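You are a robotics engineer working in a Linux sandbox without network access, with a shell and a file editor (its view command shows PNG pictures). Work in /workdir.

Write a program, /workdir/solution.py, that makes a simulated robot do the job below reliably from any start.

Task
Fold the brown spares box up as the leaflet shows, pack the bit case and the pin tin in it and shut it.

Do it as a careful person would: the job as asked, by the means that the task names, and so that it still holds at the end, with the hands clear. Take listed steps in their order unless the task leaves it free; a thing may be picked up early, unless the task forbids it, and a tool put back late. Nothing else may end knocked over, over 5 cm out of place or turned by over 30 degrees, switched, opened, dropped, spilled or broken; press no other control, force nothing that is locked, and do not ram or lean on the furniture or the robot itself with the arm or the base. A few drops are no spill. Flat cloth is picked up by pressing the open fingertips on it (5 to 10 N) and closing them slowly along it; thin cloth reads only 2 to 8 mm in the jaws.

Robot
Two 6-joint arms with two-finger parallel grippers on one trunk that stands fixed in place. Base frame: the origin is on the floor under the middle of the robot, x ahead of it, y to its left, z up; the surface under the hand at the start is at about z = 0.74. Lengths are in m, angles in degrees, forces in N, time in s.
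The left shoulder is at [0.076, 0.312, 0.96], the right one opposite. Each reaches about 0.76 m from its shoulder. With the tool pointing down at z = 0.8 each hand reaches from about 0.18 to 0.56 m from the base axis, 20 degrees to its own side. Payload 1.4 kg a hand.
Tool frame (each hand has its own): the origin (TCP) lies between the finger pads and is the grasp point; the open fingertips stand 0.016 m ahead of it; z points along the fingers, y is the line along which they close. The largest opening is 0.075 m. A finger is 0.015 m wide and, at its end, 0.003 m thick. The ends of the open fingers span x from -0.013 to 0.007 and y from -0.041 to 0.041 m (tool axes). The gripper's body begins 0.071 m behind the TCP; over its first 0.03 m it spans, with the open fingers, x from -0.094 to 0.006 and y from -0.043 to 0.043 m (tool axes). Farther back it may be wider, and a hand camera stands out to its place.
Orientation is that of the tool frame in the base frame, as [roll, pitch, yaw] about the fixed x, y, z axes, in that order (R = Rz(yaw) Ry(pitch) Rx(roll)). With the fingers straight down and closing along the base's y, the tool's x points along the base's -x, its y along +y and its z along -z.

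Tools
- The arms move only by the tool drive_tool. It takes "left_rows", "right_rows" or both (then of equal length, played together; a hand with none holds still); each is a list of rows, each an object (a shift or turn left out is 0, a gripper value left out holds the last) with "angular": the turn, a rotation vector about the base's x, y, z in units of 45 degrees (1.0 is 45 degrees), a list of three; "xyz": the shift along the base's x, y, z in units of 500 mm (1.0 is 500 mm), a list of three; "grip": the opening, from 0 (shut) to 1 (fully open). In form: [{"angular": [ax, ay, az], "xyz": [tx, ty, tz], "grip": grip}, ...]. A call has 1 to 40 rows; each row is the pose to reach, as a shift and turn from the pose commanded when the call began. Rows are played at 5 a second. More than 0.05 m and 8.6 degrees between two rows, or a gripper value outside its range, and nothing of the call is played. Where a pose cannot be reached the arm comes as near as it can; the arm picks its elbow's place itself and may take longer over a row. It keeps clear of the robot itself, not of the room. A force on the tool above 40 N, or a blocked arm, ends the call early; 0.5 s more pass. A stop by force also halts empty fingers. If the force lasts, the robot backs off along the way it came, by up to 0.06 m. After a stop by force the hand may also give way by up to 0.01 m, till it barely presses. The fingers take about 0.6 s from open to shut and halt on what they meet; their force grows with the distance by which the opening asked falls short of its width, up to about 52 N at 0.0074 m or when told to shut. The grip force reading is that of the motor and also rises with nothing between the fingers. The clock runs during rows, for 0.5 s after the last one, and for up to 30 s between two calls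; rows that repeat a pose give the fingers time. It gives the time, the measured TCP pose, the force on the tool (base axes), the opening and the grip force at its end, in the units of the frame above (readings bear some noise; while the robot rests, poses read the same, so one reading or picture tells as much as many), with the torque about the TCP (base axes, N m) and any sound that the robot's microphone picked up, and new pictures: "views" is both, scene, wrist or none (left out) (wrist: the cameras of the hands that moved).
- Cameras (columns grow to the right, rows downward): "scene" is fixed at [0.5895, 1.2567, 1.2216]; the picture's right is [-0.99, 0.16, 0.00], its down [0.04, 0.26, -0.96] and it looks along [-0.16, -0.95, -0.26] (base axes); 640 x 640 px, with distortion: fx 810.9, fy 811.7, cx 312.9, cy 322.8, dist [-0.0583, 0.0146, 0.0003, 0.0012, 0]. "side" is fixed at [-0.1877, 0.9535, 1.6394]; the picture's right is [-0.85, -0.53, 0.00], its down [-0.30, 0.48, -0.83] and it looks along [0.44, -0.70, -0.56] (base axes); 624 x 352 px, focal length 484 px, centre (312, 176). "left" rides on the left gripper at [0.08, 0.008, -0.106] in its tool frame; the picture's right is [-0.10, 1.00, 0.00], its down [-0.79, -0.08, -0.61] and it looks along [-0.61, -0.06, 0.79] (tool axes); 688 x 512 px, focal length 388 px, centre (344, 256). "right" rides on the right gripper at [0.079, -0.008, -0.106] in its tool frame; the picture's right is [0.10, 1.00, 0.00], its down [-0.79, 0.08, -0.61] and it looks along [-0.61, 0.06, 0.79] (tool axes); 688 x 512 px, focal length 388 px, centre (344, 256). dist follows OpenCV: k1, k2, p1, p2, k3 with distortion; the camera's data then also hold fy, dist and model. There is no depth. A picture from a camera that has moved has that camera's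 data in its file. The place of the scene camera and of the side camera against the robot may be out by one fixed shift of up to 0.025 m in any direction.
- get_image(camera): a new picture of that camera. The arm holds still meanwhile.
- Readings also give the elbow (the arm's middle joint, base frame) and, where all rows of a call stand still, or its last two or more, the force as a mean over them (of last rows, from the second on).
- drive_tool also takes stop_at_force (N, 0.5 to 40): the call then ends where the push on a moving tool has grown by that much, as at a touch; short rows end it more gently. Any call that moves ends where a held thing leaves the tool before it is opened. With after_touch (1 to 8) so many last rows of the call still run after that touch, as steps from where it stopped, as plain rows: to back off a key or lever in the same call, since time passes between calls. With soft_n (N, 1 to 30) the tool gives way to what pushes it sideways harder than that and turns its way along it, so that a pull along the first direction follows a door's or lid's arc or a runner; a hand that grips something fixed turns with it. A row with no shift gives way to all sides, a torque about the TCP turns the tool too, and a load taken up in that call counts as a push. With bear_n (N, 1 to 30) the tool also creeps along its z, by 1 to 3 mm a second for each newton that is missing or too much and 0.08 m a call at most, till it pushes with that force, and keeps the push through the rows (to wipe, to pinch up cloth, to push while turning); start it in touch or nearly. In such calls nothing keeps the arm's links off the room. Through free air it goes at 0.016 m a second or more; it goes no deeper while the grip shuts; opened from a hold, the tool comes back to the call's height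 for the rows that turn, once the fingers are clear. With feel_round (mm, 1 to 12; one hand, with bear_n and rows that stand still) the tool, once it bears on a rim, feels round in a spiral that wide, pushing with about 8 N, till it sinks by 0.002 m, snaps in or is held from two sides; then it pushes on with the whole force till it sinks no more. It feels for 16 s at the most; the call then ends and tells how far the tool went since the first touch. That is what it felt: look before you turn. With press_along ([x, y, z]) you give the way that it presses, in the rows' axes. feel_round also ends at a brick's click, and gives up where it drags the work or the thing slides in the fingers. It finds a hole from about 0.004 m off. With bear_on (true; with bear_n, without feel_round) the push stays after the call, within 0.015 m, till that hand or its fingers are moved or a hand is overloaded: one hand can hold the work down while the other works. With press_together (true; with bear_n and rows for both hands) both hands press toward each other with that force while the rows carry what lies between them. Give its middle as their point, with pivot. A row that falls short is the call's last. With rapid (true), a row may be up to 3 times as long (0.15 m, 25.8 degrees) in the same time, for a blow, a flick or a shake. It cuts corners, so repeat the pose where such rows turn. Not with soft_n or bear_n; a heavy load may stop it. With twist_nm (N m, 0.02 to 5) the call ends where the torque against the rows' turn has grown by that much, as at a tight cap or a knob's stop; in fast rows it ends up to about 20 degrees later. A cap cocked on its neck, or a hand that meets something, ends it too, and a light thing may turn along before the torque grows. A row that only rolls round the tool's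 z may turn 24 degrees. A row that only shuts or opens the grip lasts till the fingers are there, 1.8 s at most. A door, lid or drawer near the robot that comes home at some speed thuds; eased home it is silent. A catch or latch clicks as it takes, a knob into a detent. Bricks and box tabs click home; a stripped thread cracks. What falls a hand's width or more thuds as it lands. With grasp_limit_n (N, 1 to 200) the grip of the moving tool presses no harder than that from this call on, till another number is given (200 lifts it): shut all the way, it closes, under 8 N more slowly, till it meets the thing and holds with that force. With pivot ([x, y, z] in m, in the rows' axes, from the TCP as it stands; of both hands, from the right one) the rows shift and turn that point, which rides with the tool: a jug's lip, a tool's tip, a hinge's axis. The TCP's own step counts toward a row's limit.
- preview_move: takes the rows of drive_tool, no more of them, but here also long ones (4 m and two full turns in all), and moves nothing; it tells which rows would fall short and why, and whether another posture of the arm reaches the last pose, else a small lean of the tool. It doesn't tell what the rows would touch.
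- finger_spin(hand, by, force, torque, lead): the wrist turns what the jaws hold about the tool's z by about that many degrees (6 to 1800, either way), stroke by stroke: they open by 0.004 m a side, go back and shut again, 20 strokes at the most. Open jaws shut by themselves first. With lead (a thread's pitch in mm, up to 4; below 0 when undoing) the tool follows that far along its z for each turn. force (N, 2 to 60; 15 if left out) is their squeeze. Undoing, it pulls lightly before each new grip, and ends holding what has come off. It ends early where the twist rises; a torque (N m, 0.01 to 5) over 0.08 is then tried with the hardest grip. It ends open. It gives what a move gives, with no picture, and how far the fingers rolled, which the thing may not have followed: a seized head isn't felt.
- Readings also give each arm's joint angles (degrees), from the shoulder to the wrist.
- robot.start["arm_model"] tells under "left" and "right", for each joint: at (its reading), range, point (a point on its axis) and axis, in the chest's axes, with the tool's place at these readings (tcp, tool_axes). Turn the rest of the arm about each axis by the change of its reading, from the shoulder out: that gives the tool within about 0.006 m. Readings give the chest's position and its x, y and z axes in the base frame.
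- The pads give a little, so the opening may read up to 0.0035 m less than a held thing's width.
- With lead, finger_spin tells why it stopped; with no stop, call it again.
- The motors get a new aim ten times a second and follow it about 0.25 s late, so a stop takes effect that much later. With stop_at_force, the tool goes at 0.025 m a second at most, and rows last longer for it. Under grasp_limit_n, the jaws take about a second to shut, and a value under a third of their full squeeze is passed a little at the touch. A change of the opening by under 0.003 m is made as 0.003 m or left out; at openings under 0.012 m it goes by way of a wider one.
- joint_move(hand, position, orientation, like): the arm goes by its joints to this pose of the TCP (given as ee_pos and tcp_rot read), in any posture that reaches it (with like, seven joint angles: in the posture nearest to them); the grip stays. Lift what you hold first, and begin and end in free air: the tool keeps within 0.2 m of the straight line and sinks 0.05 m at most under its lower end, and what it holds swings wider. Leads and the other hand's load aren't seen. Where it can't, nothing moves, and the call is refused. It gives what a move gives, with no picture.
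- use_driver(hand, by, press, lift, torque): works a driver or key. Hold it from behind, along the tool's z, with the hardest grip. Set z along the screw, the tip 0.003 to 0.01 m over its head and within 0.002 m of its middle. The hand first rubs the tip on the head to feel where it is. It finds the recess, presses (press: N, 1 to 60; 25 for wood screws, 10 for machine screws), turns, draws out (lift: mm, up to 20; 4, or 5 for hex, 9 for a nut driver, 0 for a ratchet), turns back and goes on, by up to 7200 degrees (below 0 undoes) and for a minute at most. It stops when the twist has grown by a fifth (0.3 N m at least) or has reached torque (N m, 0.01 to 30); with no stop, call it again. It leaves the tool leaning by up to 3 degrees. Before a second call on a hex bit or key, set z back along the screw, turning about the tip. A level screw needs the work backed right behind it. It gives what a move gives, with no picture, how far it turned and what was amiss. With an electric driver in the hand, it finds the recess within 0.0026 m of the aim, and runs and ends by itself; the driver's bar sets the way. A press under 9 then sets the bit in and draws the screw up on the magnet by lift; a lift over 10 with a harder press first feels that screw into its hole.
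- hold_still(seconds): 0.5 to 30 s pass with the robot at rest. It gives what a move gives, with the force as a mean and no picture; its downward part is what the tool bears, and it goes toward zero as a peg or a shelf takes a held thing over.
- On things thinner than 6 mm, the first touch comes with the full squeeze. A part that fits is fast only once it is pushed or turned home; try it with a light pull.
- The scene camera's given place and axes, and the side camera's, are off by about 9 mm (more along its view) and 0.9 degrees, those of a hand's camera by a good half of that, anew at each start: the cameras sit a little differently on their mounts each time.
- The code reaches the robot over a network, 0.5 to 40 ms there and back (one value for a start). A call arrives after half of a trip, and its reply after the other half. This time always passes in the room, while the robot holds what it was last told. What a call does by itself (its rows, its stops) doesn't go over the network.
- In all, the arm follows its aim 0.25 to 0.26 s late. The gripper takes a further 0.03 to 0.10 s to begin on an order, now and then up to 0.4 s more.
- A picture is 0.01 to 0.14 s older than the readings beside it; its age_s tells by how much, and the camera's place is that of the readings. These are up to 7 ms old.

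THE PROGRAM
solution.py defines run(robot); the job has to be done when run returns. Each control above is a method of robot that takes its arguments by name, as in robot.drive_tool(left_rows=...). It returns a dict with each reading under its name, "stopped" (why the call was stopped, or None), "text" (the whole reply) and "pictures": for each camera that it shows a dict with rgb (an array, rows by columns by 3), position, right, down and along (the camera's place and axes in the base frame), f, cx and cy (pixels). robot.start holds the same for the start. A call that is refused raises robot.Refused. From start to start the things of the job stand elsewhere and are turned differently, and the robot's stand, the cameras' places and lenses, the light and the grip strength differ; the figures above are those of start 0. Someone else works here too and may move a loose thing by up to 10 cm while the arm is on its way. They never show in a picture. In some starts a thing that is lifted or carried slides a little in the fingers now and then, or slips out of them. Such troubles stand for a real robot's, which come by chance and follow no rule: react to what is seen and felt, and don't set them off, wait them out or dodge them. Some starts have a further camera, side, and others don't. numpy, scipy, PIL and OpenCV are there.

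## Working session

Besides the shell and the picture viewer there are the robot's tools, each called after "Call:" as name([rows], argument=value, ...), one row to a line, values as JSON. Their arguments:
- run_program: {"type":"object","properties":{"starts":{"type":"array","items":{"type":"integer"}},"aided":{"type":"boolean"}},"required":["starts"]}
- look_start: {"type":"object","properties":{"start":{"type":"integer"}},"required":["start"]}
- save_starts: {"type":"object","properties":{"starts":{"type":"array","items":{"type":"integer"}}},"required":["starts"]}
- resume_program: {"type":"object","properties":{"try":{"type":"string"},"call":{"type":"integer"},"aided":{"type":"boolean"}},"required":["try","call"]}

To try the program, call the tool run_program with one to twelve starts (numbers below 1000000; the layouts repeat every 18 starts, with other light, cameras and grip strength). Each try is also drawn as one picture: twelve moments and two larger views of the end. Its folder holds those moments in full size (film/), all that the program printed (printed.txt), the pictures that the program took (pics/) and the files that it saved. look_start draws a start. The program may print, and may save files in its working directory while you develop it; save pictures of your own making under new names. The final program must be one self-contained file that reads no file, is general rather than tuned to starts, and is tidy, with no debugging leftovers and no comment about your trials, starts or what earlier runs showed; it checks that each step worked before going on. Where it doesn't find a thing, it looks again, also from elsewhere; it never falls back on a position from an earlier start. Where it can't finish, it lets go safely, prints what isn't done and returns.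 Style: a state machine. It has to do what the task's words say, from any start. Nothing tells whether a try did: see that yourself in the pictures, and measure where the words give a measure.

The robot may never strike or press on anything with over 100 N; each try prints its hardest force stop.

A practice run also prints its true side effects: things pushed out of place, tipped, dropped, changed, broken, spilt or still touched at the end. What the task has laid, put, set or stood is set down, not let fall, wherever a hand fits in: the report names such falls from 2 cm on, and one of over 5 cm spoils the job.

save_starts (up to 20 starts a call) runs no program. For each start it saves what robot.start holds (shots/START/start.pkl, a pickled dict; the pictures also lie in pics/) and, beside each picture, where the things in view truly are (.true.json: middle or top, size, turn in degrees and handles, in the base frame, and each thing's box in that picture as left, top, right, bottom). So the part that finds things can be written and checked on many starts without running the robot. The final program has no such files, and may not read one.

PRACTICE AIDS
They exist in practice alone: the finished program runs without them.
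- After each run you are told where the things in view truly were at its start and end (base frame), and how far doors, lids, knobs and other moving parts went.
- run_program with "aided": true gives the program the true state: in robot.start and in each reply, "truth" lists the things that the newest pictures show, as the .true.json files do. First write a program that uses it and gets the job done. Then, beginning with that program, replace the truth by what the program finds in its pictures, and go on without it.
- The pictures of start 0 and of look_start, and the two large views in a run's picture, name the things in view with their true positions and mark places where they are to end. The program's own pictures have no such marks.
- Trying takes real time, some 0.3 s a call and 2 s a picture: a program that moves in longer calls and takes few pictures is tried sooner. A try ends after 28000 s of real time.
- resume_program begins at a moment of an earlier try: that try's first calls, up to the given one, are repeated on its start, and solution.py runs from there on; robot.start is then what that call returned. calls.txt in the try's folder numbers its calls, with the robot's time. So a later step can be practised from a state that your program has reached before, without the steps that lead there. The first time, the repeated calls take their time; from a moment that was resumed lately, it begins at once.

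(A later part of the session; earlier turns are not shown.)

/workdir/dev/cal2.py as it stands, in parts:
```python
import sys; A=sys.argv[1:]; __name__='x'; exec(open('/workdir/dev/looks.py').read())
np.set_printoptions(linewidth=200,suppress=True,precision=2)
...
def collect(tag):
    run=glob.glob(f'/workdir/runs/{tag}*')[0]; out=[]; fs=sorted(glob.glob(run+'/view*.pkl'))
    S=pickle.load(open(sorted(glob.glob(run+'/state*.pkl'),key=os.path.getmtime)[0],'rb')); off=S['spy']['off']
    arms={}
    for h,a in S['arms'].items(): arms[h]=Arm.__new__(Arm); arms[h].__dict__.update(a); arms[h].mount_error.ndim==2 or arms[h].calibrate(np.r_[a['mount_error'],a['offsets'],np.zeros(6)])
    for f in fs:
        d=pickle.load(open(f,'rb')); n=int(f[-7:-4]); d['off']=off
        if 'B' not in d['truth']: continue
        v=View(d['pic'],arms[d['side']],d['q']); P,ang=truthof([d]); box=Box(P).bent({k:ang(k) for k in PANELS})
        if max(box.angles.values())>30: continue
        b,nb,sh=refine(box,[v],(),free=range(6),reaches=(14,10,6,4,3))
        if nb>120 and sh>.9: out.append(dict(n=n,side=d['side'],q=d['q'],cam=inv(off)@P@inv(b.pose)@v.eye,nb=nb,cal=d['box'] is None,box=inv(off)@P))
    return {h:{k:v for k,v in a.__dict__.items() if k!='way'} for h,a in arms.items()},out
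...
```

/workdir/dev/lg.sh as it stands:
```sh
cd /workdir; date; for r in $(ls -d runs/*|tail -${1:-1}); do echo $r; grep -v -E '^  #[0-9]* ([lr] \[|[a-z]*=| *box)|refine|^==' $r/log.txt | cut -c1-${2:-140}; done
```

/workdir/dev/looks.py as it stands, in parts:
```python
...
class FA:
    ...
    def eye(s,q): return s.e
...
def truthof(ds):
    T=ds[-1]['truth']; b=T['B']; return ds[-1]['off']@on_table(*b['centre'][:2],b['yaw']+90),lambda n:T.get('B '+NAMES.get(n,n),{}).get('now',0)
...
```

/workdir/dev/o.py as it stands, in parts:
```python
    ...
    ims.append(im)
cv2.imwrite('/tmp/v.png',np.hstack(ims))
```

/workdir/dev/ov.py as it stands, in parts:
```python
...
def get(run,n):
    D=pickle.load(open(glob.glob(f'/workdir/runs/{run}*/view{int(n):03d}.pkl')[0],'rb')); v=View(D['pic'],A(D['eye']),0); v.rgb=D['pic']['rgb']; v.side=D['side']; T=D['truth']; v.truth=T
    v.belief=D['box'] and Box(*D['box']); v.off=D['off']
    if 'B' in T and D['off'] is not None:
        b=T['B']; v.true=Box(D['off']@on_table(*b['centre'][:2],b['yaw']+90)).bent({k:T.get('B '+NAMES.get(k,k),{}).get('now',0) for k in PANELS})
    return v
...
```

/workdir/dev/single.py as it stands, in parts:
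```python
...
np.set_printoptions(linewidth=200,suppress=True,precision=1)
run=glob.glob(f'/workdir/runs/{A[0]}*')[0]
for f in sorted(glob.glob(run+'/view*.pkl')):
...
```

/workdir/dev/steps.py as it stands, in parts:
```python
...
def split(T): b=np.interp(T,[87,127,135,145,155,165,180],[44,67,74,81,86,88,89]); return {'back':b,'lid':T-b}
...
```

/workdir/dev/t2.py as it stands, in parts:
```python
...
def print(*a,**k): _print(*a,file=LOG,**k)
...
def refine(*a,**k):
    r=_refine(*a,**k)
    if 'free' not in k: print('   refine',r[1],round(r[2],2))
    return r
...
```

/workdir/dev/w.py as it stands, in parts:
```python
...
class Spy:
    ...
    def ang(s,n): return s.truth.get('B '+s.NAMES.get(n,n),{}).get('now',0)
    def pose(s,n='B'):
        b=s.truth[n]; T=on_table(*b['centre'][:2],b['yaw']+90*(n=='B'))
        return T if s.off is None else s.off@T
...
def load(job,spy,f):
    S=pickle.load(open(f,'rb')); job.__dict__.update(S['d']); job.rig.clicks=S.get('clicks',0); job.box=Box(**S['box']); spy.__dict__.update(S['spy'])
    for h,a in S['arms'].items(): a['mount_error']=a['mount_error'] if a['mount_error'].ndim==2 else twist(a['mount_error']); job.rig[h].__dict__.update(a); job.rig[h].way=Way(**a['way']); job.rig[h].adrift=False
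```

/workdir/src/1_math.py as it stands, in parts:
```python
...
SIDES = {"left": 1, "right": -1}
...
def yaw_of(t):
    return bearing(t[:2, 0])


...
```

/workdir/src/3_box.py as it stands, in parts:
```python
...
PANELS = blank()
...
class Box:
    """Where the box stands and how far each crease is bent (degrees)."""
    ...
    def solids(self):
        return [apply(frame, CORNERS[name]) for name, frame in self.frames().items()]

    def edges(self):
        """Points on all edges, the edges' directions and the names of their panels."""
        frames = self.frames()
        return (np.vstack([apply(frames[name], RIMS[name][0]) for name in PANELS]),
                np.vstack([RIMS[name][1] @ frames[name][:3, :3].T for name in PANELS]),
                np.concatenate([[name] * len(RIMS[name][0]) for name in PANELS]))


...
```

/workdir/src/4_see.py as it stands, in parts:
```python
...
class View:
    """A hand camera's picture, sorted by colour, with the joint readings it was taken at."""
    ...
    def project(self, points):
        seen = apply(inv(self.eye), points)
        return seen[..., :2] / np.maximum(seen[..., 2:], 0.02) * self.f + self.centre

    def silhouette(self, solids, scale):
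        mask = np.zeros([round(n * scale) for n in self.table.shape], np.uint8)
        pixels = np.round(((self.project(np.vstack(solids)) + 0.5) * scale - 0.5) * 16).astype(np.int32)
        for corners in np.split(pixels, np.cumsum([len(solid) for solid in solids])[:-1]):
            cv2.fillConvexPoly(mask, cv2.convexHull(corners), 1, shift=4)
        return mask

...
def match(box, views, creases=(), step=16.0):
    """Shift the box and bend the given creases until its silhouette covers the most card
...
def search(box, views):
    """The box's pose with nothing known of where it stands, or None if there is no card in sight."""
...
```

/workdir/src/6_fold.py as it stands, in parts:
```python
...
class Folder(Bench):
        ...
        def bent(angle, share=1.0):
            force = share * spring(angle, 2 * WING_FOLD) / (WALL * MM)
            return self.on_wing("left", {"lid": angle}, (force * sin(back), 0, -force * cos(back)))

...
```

```bash
cd /workdir; sh dev/lg.sh 2 200
```

```text
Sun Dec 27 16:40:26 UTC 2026
runs/092_start22
find the blank
  trouble: too few good pictures of the blank
find the blank
  trouble: too few good pictures of the blank
find the blank
  trouble: too few good pictures of the blank
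runs/092_start33
find the blank
cal rms 0.98 mean 0.76 18 [ 3.5 -4.2  2.1] [-0.2 -0.  -0.8  2.7 -0.1 -2.2] [ 0.6 -1.8 -1.9] [-4.8 -3.3  1.4] [-0.2 -0.8  0.6  1.  -0.2 -0.3] [-0.3  1.8 -0.2]
off [-7.7  0.1] 0.4
move the bit case out of the way
put the box in place
move the pin tin out of the way
put the box in place
lift the left side
fold the left side up
lift the right side
fold the right side up
fold the left ears in
fold the right ears in
fold the front up
roll the front over until its tabs click
  #220 >> None ['heard: click, click']
put the box in place
fold the back up
crease the lid
fold the left wing in
fold the right wing in
fold the flap in
pack the bit case
pack the bit case
pack the pin tin
shut the lid
The box is folded, packed and shut.
```

```bash
cd /workdir; cat > /tmp/c.py <<'E'
import sys; A=sys.argv[1:]; __name__='x'; exec(open('/workdir/dev/looks.py').read())
np.set_printoptions(linewidth=200,suppress=True,precision=1)
run=glob.glob(f'/workdir/runs/{A[0]}*')[0]
ds=[(int(f[-7:-4]),pickle.load(open(f,'rb'))) for f in sorted(glob.glob(run+'/view*.pkl')) if int(f[-7:-4])<=int(A[1])]
vs=[View(d['pic'],FA(d['eye']),d['q']) for n,d in ds]; box=search(Box(np.eye(4)),vs[:4]); print(box.pose[:2,3],yaw_of(box.pose)); ims=[]
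for (n,d),v in list(zip(ds,vs))[4:]:
    b,nb,sh=refine(match(box,[v])[0],[v],free=range(6),reaches=(24,14,8,5,3,3)); print(n,d['side'],nb,round(sh,2),v.eye[:3,3]*1e3)
    im=d['pic']['rgb'][...,::-1].copy()
    for p in v.project(b.edges()[0]): cv2.circle(im,tuple(int(x) for x in p),1,(255,0,255),-1)
    cv2.putText(im,f'{n} {nb}',(10,40),0,1.3,(0,0,255),3); ims.append(cv2.resize(im,None,fx=.45,fy=.45,interpolation=cv2.INTER_AREA))
ims+=[ims[0]*0]*(-len(ims)%4); cv2.imwrite('/tmp/v.png',np.vstack([np.hstack(ims[i:i+4]) for i in range(0,len(ims),4)]))
E
python3 /tmp/c.py 092_start22 48
```

```text
[ 0.5 -0.1] 2.0000000000000004
9 right 187 1.0 [334.8 -55.9 970.8]
11 right 187 0.99 [ 398.2 -124.2  966.8]
13 right 134 1.0 [ 443.1 -108.   973.4]
15 right 204 1.0 [ 409.8 -124.6 1010.8]
17 right 177 1.0 [ 334.7 -116.5  875.1]
19 right 178 1.0 [279.5 -83.8 878.7]
21 right 265 1.0 [305.4  11.4 903.4]
23 right 132 1.0 [386.5  11.9 880.5]
25 right 162 1.0 [ 320.4 -109.6  973.8]
28 left 3 0.0 [351.6   6.4 963.3]
30 left 15 0.0 [373.7  74.9 911.1]
32 left 15 0.0 [352.9  20.5 957.4]
34 left 24 0.0 [452.1 -43.5 981.4]
36 left 3 0.0 [395.9  86.7 898.7]
38 left 0 0.0 [286.2 -90.8 893.9]
40 left 13 0.0 [385.2 -81.3 949.6]
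42 left 17 0.0 [ 427.6   22.9 1003.8]
44 left 32 1.0 [404.1  57.9 875.4]
```

View /tmp/v.png

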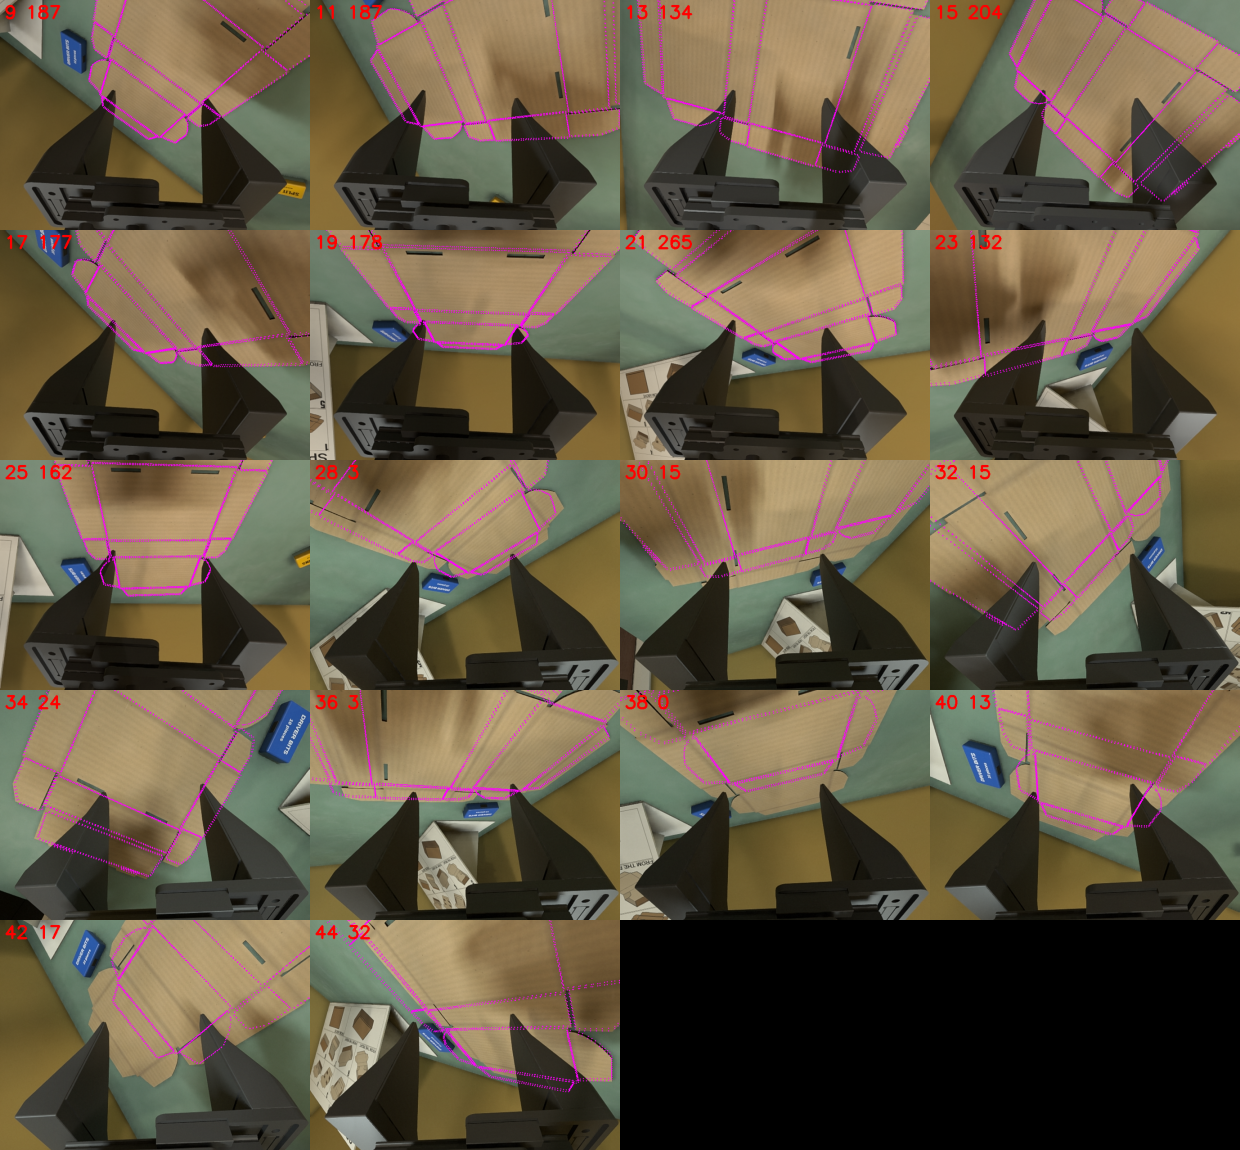

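Call:
save_starts(starts=[22,23,24,25,26,27,28,29,30,31,32,34,35,36,37,38,39,40,41,42])

```text
shots/22: start.pkl, pics/000_scene.true.json, pics/000_right.true.json, pics/000_left.true.json, pics/000_side.true.json
shots/23: start.pkl, pics/000_scene.true.json, pics/000_right.true.json, pics/000_left.true.json, pics/000_side.true.json
shots/24: start.pkl, pics/000_scene.true.json, pics/000_right.true.json, pics/000_left.true.json, pics/000_side.true.json
shots/25: start.pkl, pics/000_scene.true.json, pics/000_right.true.json, pics/000_left.true.json, pics/000_side.true.json
shots/26: start.pkl, pics/000_scene.true.json, pics/000_right.true.json, pics/000_left.true.json, pics/000_side.true.json
shots/27: start.pkl, pics/000_scene.true.json, pics/000_right.true.json, pics/000_left.true.json, pics/000_side.true.json
shots/28: start.pkl, pics/000_scene.true.json, pics/000_right.true.json, pics/000_left.true.json, pics/000_side.true.json
shots/29: start.pkl, pics/000_scene.true.json, pics/000_right.true.json, pics/000_left.true.json, pics/000_side.true.json
start 30: the simulator could not run this start; take another
shots/31: start.pkl, pics/000_scene.true.json, pics/000_right.true.json, pics/000_left.true.json, pics/000_side.true.json
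shots/32: start.pkl, pics/000_scene.true.json, pics/000_right.true.json, pics/000_left.true.json, pics/000_side.true.json
shots/34: start.pkl, pics/000_scene.true.json, pics/000_right.true.json, pics/000_left.true.json, pics/000_side.true.json
shots/35: start.pkl, pics/000_scene.true.json, pics/000_right.true.json, pics/000_left.true.json, pics/000_side.true.json
shots/36: start.pkl, pics/000_scene.true.json, pics/000_right.true.json, pics/000_left.true.json, pics/000_side.true.json
shots/37: start.pkl, pics/000_scene.true.json, pics/000_right.true.json, pics/000_left.true.json, pics/000_side.true.json
shots/38: start.pkl, pics/000_scene.true.json, pics/000_right.true.json, pics/000_left.true.json, pics/000_side.true.json
shots/39: start.pkl, pics/000_scene.true.json, pics/000_right.true.json, pics/000_left.true.json, pics/000_side.true.json
shots/40: start.pkl, pics/000_scene.true.json, pics/000_right.true.json, pics/000_left.true.json, pics/000_side.true.json
shots/41: start.pkl, pics/000_scene.true.json, pics/000_right.true.json, pics/000_left.true.json, pics/000_side.true.json
shots/42: start.pkl, pics/000_scene.true.json, pics/000_right.true.json, pics/000_left.true.json, pics/000_side.true.json
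```

```bash
cd /workdir; ls shots | tr '\n' ' '; cat > /tmp/d.py <<'E'
import sys; __name__='x'; exec(open('/workdir/dev/looks.py').read())
def logs(rgb):
    r,g,b=cv2.split(cv2.GaussianBlur(rgb.astype(np.float32),(0,0),.9)+4); return np.log(r/g),np.log(b/g),np.maximum(r,np.maximum(g,b))
out=[]
for s in sorted(map(int,os.listdir('/workdir/shots'))):
    st=pickle.load(open(f'/workdir/shots/{s}/start.pkl','rb')); o=[]
    for h in SIDES:
        w,c,l=logs(st['pictures'][h]['rgb']); m=(w<-.0)&(c>-.7)&(c<.12)&(l>50)&(w+c<-.15); m[300:]=0
        o+=[np.median(w[m]),np.median(c[m]),np.median(l[m]),m.mean()]
    print(s,'L %.2f %.2f %.0f (%.2f)  R %.2f %.2f %.0f (%.2f)'%tuple(o),end=' | ' if s%2 else '\n')
print()
for run in sorted(glob.glob('/workdir/runs/*')):
  if not os.path.exists(run+'/view009.pkl') and not os.path.exists(run+'/view010.pkl'): continue
  for h in SIDES:
    o=[]
    for f in sorted(glob.glob(run+'/view0[0-4]*.pkl')):
        d=pickle.load(open(f,'rb'))
        if d['side']!=h: continue
        w,c,l=logs(d['pic']['rgb'][:250]); m=(w<-.0)&(c>-.7)&(c<.12)&(l>50)&(w+c<-.15); t=np.median(w[m]),np.median(c[m]); k=(w>t[0]+.25)&(c>t[1]-.4)&(l>70)
        o.append((*t,np.median(w[k])-t[0],np.median(c[k])-t[1]))
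    o=np.array(o); print(run[14:],h,len(o),np.median(o,0).round(2),o.std(0).round(2))
E
python3 /tmp/d.py 2>&1 | grep -v Warn
```

```text
0 1 10 11 12 13 14 15 16 17 2 22 23 24 25 26 27 28 29 3 31 32 34 35 36 37 38 39 4 40 41 42 5 6 7 8 9 0 L -0.10 -0.19 172 (0.26)  R -0.11 -0.21 124 (0.52)
1 L -0.12 -0.21 140 (0.28)  R -0.15 -0.18 120 (0.28) | 2 L -0.16 -0.09 164 (0.30)  R -0.18 -0.15 145 (0.31)
3 L -0.11 -0.18 144 (0.28)  R -0.19 -0.14 130 (0.27) | 4 L -0.16 -0.15 140 (0.45)  R -0.12 -0.18 140 (0.46)
5 L -0.10 -0.14 176 (0.30)  R -0.13 -0.11 144 (0.44) | 6 L -0.09 -0.14 164 (0.36)  R -0.17 -0.11 145 (0.30)
7 L -0.17 -0.16 141 (0.34)  R -0.16 -0.13 142 (0.25) | 8 L -0.16 -0.17 134 (0.31)  R -0.19 -0.12 137 (0.25)
9 L -0.13 -0.15 131 (0.32)  R -0.11 -0.16 145 (0.34) | 10 L -0.08 -0.21 132 (0.31)  R -0.14 -0.15 146 (0.24)
11 L -0.12 -0.16 134 (0.35)  R -0.12 -0.14 148 (0.48) | 12 L -0.09 -0.23 111 (0.36)  R -0.10 -0.18 108 (0.10)
13 L -0.12 -0.23 121 (0.30)  R -0.14 -0.16 137 (0.30) | 14 L -0.11 -0.18 174 (0.32)  R -0.12 -0.16 165 (0.29)
15 L -0.17 -0.18 135 (0.31)  R -0.15 -0.09 178 (0.12) | 16 L -0.09 -0.18 129 (0.36)  R -0.11 -0.16 133 (0.27)
17 L -0.12 -0.14 131 (0.42)  R -0.16 -0.11 148 (0.53) | 22 L -0.16 -0.18 122 (0.42)  R -0.12 -0.16 125 (0.45)
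23 L -0.15 -0.12 149 (0.33)  R -0.16 -0.13 134 (0.42) | 24 L -0.15 -0.14 139 (0.37)  R -0.17 -0.15 125 (0.28)
25 L -0.13 -0.15 146 (0.29)  R -0.12 -0.15 121 (0.24) | 26 L -0.04 -0.27 108 (0.30)  R -0.14 -0.19 150 (0.42)
27 L -0.14 -0.12 121 (0.30)  R -0.15 -0.12 118 (0.39) | 28 L -0.15 -0.14 122 (0.30)  R -0.14 -0.12 150 (0.38)
29 L -0.17 -0.17 104 (0.39)  R -0.13 -0.15 127 (0.47) | 31 L -0.12 -0.21 146 (0.26)  R -0.09 -0.22 108 (0.29) | 32 L -0.17 -0.13 124 (0.34)  R -0.14 -0.14 111 (0.20)
34 L -0.14 -0.13 152 (0.31)  R -0.19 -0.14 118 (0.31)
35 L -0.12 -0.22 131 (0.38)  R -0.11 -0.16 113 (0.49) | 36 L -0.13 -0.14 148 (0.27)  R -0.12 -0.15 118 (0.51)
37 L -0.08 -0.22 125 (0.27)  R -0.15 -0.14 154 (0.23) | 38 L -0.13 -0.21 110 (0.31)  R -0.19 -0.13 94 (0.31)
39 L -0.15 -0.14 154 (0.34)  R -0.14 -0.12 141 (0.28) | 40 L -0.23 -0.03 110 (0.41)  R -0.18 -0.05 156 (0.40)
41 L -0.08 -0.25 104 (0.30)  R -0.02 -0.17 157 (0.29) | 42 L -0.07 -0.22 126 (0.33)  R -0.11 -0.19 155 (0.27)

062_start12 left 13 [-0.12 -0.19  0.31 -0.14] [0.01 0.01 0.01 0.02]
062_start12 right 12 [-0.14 -0.19  0.31 -0.15] [0.01 0.01 0.02 0.01]
088_start0 left 13 [-0.12 -0.2   0.31 -0.14] [0.01 0.01 0.02 0.02]
088_start0 right 12 [-0.12 -0.21  0.32 -0.15] [0.01 0.01 0.01 0.02]
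089_start11 left 4 [-0.13 -0.13  0.3  -0.12] [0.01 0.   0.01 0.  ]
089_start11 right 19 [-0.13 -0.16  0.3  -0.14] [0.01 0.02 0.01 0.02]
090_start11 left 13 [-0.14 -0.12  0.3  -0.13] [0.01 0.01 0.01 0.02]
090_start11 right 12 [-0.13 -0.16  0.3  -0.14] [0.01 0.02 0.01 0.02]
092_start22 left 11 [-0.19 -0.17  0.32 -0.14] [0.01 0.   0.03 0.02]
092_start22 right 11 [-0.14 -0.17  0.31 -0.14] [0.01 0.01 0.01 0.01]
092_start33 left 13 [-0.09 -0.19  0.32 -0.15] [0.01 0.01 0.01 0.02]
092_start33 right 12 [-0.06 -0.21  0.32 -0.16] [0.01 0.01 0.01 0.01]
```

```bash
cd /workdir; cat > /tmp/e.py <<'E'
import sys; __name__='x'; exec(open('/workdir/dev/looks.py').read())
def logs(rgb):
    r,g,b=cv2.split(cv2.GaussianBlur(rgb.astype(np.float32),(0,0),.9)+4); return np.log(r/g),np.log(b/g),np.maximum(r,np.maximum(g,b))
H=np.zeros((2,200,200)); rng=[[-.5,.7],[-1.5,.5]]
for run in ['062','088','090','092_start33','086','075']:
  run=glob.glob(f'/workdir/runs/{run}*')[0]; casts={h:[] for h in SIDES}
  for f in sorted(glob.glob(run+'/view*.pkl')):
    d=pickle.load(open(f,'rb')); w,c,l=logs(d['pic']['rgb']); m=(w<0)&(c>-.6)&(w+c<-.18)&(l>50)
    casts[d['side']].append((np.median(w[m])+.13,np.median(c[m])+.17)); k=np.median(casts[d['side']],0); w-=k[0]; c-=k[1]
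    if d['off'] is None: continue
    v=View(d['pic'],FA(d['eye']),d['q']); P,ang=truthof([d]); box=Box(P).bent({k:ang(k) for k in PANELS}); s=v.silhouette(box.solids(),1)
    for i,mask in enumerate((cv2.erode(s,np.ones((15,15)))>0,cv2.dilate(s,np.ones((25,25)))==0)):
        mask=mask&(l>55); H[i]+=np.histogram2d(w[mask],c[mask],200,rng)[0]
im=np.dstack([np.log1p(H[1]/30)*28,np.log1p(H[1]/30)*18,np.log1p(H[0]/30)*30]).transpose(1,0,2).clip(0,255).astype('u1'); im=cv2.resize(im,None,fx=4.5,fy=4.5)
def px(w,c): return int((w+.5)/1.2*900),int((c+1.5)/2*900)
for w in np.arange(-.4,.7,.1): cv2.putText(im,'%.1f'%w,px(w,.48),0,.45,(255,255,255)); cv2.line(im,px(w,.4),px(w,.5),(255,255,255))
for c in np.arange(-1.4,.5,.2): cv2.putText(im,'%.1f'%c,px(-.5,c),0,.45,(255,255,255))
cv2.polylines(im,[np.array([px(.6,-1.32),px(.14,-.308),px(.14,-.084),px(.7,-.42)]),np.array([px(-.5,-.55),px(-.04,-.55),px(-.04,.08),px(-.5,.08)])],False,(0,255,0)); cv2.imwrite('/tmp/v.png',im)
E
python3 /tmp/e.py
```

```text
(no output)
```

View /tmp/v.png

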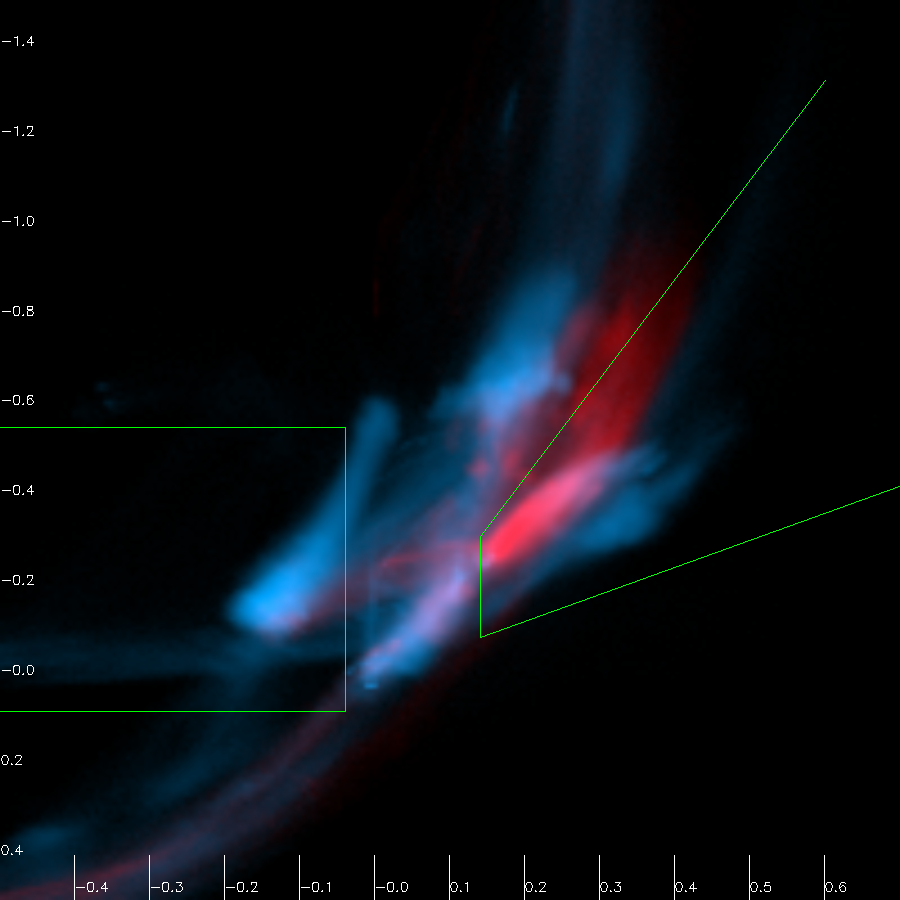

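```bash
cd /workdir; wc -l src/*; cat src/4_see.py
```

```text
  137 src/1_math.py
  261 src/2_arm.py
  118 src/3_box.py
  203 src/4_see.py
  247 src/5_base.py
  469 src/6_fold.py
  162 src/7_pack.py
  123 src/8_job.py
 1720 total
# ---------------------------------------------------------------- seeing

COARSE = 4                          # pixels to a cell of the coarse search
CELL = 0.004                        # the table map's cell (m), ...
MAP_FROM, MAP_SHAPE = np.array([0.05, -0.6]), (210, 300)   # ... its first cell and its size
ITEMS = {"bit case": (74.0, 46.0, 18.0), "pin tin": (62.0, 42.0, 18.0)}


class View:
    """A hand camera's picture, sorted by colour, with the joint readings it was taken at."""

    def __init__(self, picture, arm, q):
        self.arm, self.q, self.eye = arm, q, arm.eye(q)
        self.f, self.centre = picture["f"], np.array([picture["cx"], picture["cy"]])
        red, green, blue = cv2.split(cv2.GaussianBlur(picture["rgb"].astype(np.float32), (0, 0), 0.9) + 4)
        warm, cool, lit = np.log(red / green), np.log(blue / green), np.maximum(red, np.maximum(green, blue))
        self.warmth = red - green
        self.table = (warm < -0.04) & (cool > -0.55) & (cool < 0.08) & (lit > 35)
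        self.card = (warm > 0.14) & (cool > -2.2 * warm) & (cool < -0.6 * warm) & (lit > 55)
        self.colour = {"bit case": (cool > 0.16) & (warm < -0.08) & (lit > 40),
                       "pin tin": (cool < -0.95) & (cool < -3.2 * warm) & (warm > 0.03) & (lit > 60)}
        self.votes = cv2.resize(self.card.astype(np.float32) - self.table, None, fx=1 / COARSE, fy=1 / COARSE,
                                interpolation=cv2.INTER_AREA)

    def project(self, points):
        seen = apply(inv(self.eye), points)
        return seen[..., :2] / np.maximum(seen[..., 2:], 0.02) * self.f + self.centre

    def silhouette(self, solids, scale):
        mask = np.zeros([round(n * scale) for n in self.table.shape], np.uint8)
        pixels = np.round(((self.project(np.vstack(solids)) + 0.5) * scale - 0.5) * 16).astype(np.int32)
        for corners in np.split(pixels, np.cumsum([len(solid) for solid in solids])[:-1]):
            cv2.fillConvexPoly(mask, cv2.convexHull(corners), 1, shift=4)
        return mask

    def sample(self, image, pixels, scale=1):
        at = (pixels + 0.5) * scale - 0.5
        return map_coordinates(image.astype(np.float32), [at[..., 1], at[..., 0]], order=1)

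    def mapped(self, mask, height=0.0):
        """A mask of the picture as a map of the level plane so high above the table."""
        cells = MAP_FROM + np.moveaxis(np.indices(MAP_SHAPE), 0, -1) * CELL
        return self.sample(mask, self.project(np.dstack([cells, np.full(MAP_SHAPE, TABLE + height)]))) > 0.5

    def unproject(self, pixels, height):
        rays = np.c_[(pixels - self.centre) / self.f, np.ones(len(pixels))] @ self.eye[:3, :3].T
        return self.eye[:3, 3] + rays * (TABLE + height - self.eye[2, 3]) / np.minimum(rays[:, 2:], -0.05)


def match(box, views, creases=(), step=16.0):
    """Shift the box and bend the given creases until its silhouette covers the most card
    and the least table. Gives the box and its score."""
    expected = box

    def score(trial):
        solids = trial.solids()
        covered = sum(view.votes[view.silhouette(solids, 1 / COARSE) > 0].sum() for view in views)
        return covered - sum(min(abs(trial[name] - expected[name]), 30) for name in creases)

    best = score(box)
    while step > 1.5:
        middle = np.vstack(box.solids()).mean(0)
        trials = []
        for s in (step, -step):
            trials += [box.at(pose(p=axis * s * MM) @ box.pose) for axis in (X, Y)]
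            trials += [box.at(about(middle, Z, s / 2) @ box.pose)]
            trials += [box.bent({name: np.clip(box[name] + k * s, 0, 105)}) for name in creases for k in (1, 4)]
        scores = [score(trial) for trial in trials]
        if max(scores) > best:
            box, best = trials[np.argmax(scores)], max(scores)
        else:
            step /= 2
    return box, best


def outline_errors(view, box, reach):
    """Seek the border between card and table within `reach` pixels of the box's outline.
    Gives the edge points, their panels, their normals in the picture and the borders' distances."""
    points, directions, names = box.edges()
    pixels = view.project(points)
    along = view.project(points + directions * MM) - pixels
    normals = along[:, ::-1] * (1, -1) / (np.linalg.norm(along, axis=1, keepdims=True) + 1e-9)
    mask = view.silhouette(box.solids(), 2)
    outward = view.sample(mask, pixels - 1.2 * normals, 2) - view.sample(mask, pixels + 1.2 * normals, 2)
    keep = (np.abs(outward) > 0.7) & (pixels > 4).all(1) & (pixels < np.array(view.table.shape[::-1]) - 5).all(1)
    points, names, pixels, normals = points[keep], names[keep], pixels[keep], (normals * np.sign(outward)[:, None])[keep]

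    steps = np.arange(-reach - 1.5, reach + 1.6, 0.5)
    profile = view.sample(view.warmth, pixels[:, None] + steps[:, None] * normals[:, None])
    drop, steps = profile[:, :-4] - profile[:, 4:], steps[2:-2]
    i = np.clip((drop * np.exp(-0.5 * (steps / reach) ** 2)).argmax(1), 1, len(steps) - 2)
    before, peak, after = (drop[np.arange(len(i)), i + k] for k in (-1, 0, 1))
    errors = steps[i] + 0.25 * np.clip((before - after) / np.minimum(before - 2 * peak + after, -1e-6), -2, 2)
    found = pixels + errors[:, None] * normals
    good = ((peak > 9) & (view.sample(view.table, found + 3 * normals) > 0.5)
            & (view.sample(view.card, found - 3 * normals) + view.sample(view.card, found - 6 * normals) > 0.5))
    return points[good], names[good], normals[good], errors[good]


def refine(box, views, creases=(), free=(0, 1, 5), reaches=(10, 6, 4, 3)):
    """Fit the box's pose (the `free` ones of three shifts and three turns) and the given creases
    to the borders seen. Gives the box, the number of borders and the share of them that it meets."""
    expected, errors = box, np.zeros(0)
    stiffness = np.r_[np.array([1 / 0.02] * 3 + [1 / 0.1] * 3)[list(free)], [1 / 0.02] * len(creases)] ** 2
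    for reach in reaches:
        frames, origin, rates, errors = box.frames(), box.pose[:3, 3], [], []
        for view in views:
            points, names, normals, error = outline_errors(view, box, reach)
            seen = apply(inv(view.eye), points)
            slope = np.c_[normals, -(normals * seen[:, :2]).sum(1) / seen[:, 2]] * view.f / seen[:, 2:]
            slope = slope @ view.eye[:3, :3].T
            columns = [np.c_[slope, np.cross(points - origin, slope)][:, free]]
            for name in creases:
                _, point, axis, _ = PANELS[name]
                lever = points - apply(frames[name], np.r_[point, CARD / 2] * MM)
                moves = np.isin(names, [panel for panel in PANELS if name in lineage(panel)])
                columns.append((moves * (np.cross(lever, slope) @ frames[name][:3, :3] @ axis))[:, None])
            rates.append(np.hstack(columns))
            errors.append(error)
        rates, errors = np.vstack(rates), np.concatenate(errors)
        if len(errors) < 30:
            return box, len(errors), 0.0
        pull = np.r_[np.zeros(len(free)), [np.radians(expected[name] - box[name]) for name in creases]]
        change = np.zeros(len(pull))
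        for _ in range(6):
            weights = 1 / (1 + ((errors - rates @ change) / (reach / 3)) ** 2)
            change = np.linalg.solve(rates.T * weights @ rates + np.diag(stiffness),
                                     rates.T @ (weights * errors) + stiffness * pull)
        errors = errors - rates @ change
        motion = np.zeros(6)
        motion[list(free)] = change[:len(free)]
        box = box.at(pose(expm(motion[3:]) @ box.pose[:3, :3], origin + motion[:3]))
        box = box.bent({name: box[name] + np.degrees(d) for name, d in zip(creases, change[len(free):])})
    return box, len(errors), np.mean(np.abs(errors) < 2.5)


def fitted(guesses, views, creases):
    """The best of the guesses, matched and refined."""
    placed = [match(guess, views)[0] for guess in guesses]
    box = max((match(guess, views, creases) for guess in guesses + placed), key=lambda found: found[1])[0]
    return refine(box, views, creases)


def search(box, views):
    """The box's pose with nothing known of where it stands, or None if there is no card in sight."""
    seen = [(view.mapped(view.card), view.mapped(view.table)) for view in views]
    cells = sum(card.astype(int) - table for card, table in seen) > 0
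    cells[round((0.68 - MAP_FROM[0]) / CELL):] = False
    cells = cv2.morphologyEx(cells.astype(np.uint8), cv2.MORPH_OPEN, np.ones((9, 9), np.uint8))
    count, _, stats, middles = cv2.connectedComponentsWithStats(cells)
    if count < 2:
        return None
    middle = MAP_FROM + middles[1 + stats[1:, cv2.CC_STAT_AREA].argmax()][::-1] * CELL
    offset = pose(p=-np.vstack(box.at(np.eye(4)).solids()).mean(0) * (1, 1, 0))
    return max((match(box.at(on_table(*middle, yaw) @ offset), views, step=32) for yaw in range(0, 360, 45)),
               key=lambda found: found[1])[0]


def find_item(name, view):
    """The pose of an item lying on the table (x along its length) and how far its
    outline is from the item's size (mm), or None."""
    length, width, height = ITEMS[name]
    mask = cv2.morphologyEx(view.colour[name].astype(np.uint8), cv2.MORPH_OPEN, np.ones((2, 2), np.uint8))
    count, labels = cv2.connectedComponents(cv2.dilate(mask, np.ones((9, 9), np.uint8)))
    found = []
    for label in range(1, count):
        pixels = np.argwhere((labels == label) & (mask > 0))[:, ::-1].astype(np.float32)
        if len(pixels) < 150:
            continue
        pixels = cv2.convexHull(pixels)[:, 0]
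        top, waist = ((view.unproject(pixels, h * MM)[:, :2] / MM).astype(np.float32) for h in (height, height / 2))
        area, footprint = cv2.intersectConvexConvex(top, waist)
        if area > 0.3 * length * width:
            middle, size, yaw = cv2.minAreaRect(footprint)
            misfit = abs(max(size) - length) + abs(min(size) - width)
            found.append((on_table(*np.array(middle) * MM, yaw + 90 * (size[0] < size[1])), misfit))
    return min(found, key=lambda item: item[1], default=None)


def item_solid(name, where):
    length, width, height = ITEMS[name]
    return apply(where, np.array(list(product((-length / 2, length / 2), (-width / 2, width / 2), (0, height)))) * MM)


def footprint(solids):
    """The table map's cells under the solids."""
    cells = np.zeros(MAP_SHAPE, np.uint8)
    for solid in solids:
        corners = np.round((solid[:, 1::-1] - MAP_FROM[::-1]) / CELL).astype(np.int32)
        cv2.fillConvexPoly(cells, cv2.convexHull(corners), 1)
    return cells > 0


def distance_to(cells):
    """Each cell's distance to the given ones (m); negative among them."""
    outside, inside = (cv2.distanceTransform(mask.astype(np.uint8), cv2.DIST_L2, 5) for mask in (~cells, cells))
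    return np.clip(outside - inside, -1e3, 1e3) * CELL


def look_up(table_map, points):
    return map_coordinates(table_map, ((points[:, :2] - MAP_FROM) / CELL).T, order=1, mode="nearest")
```

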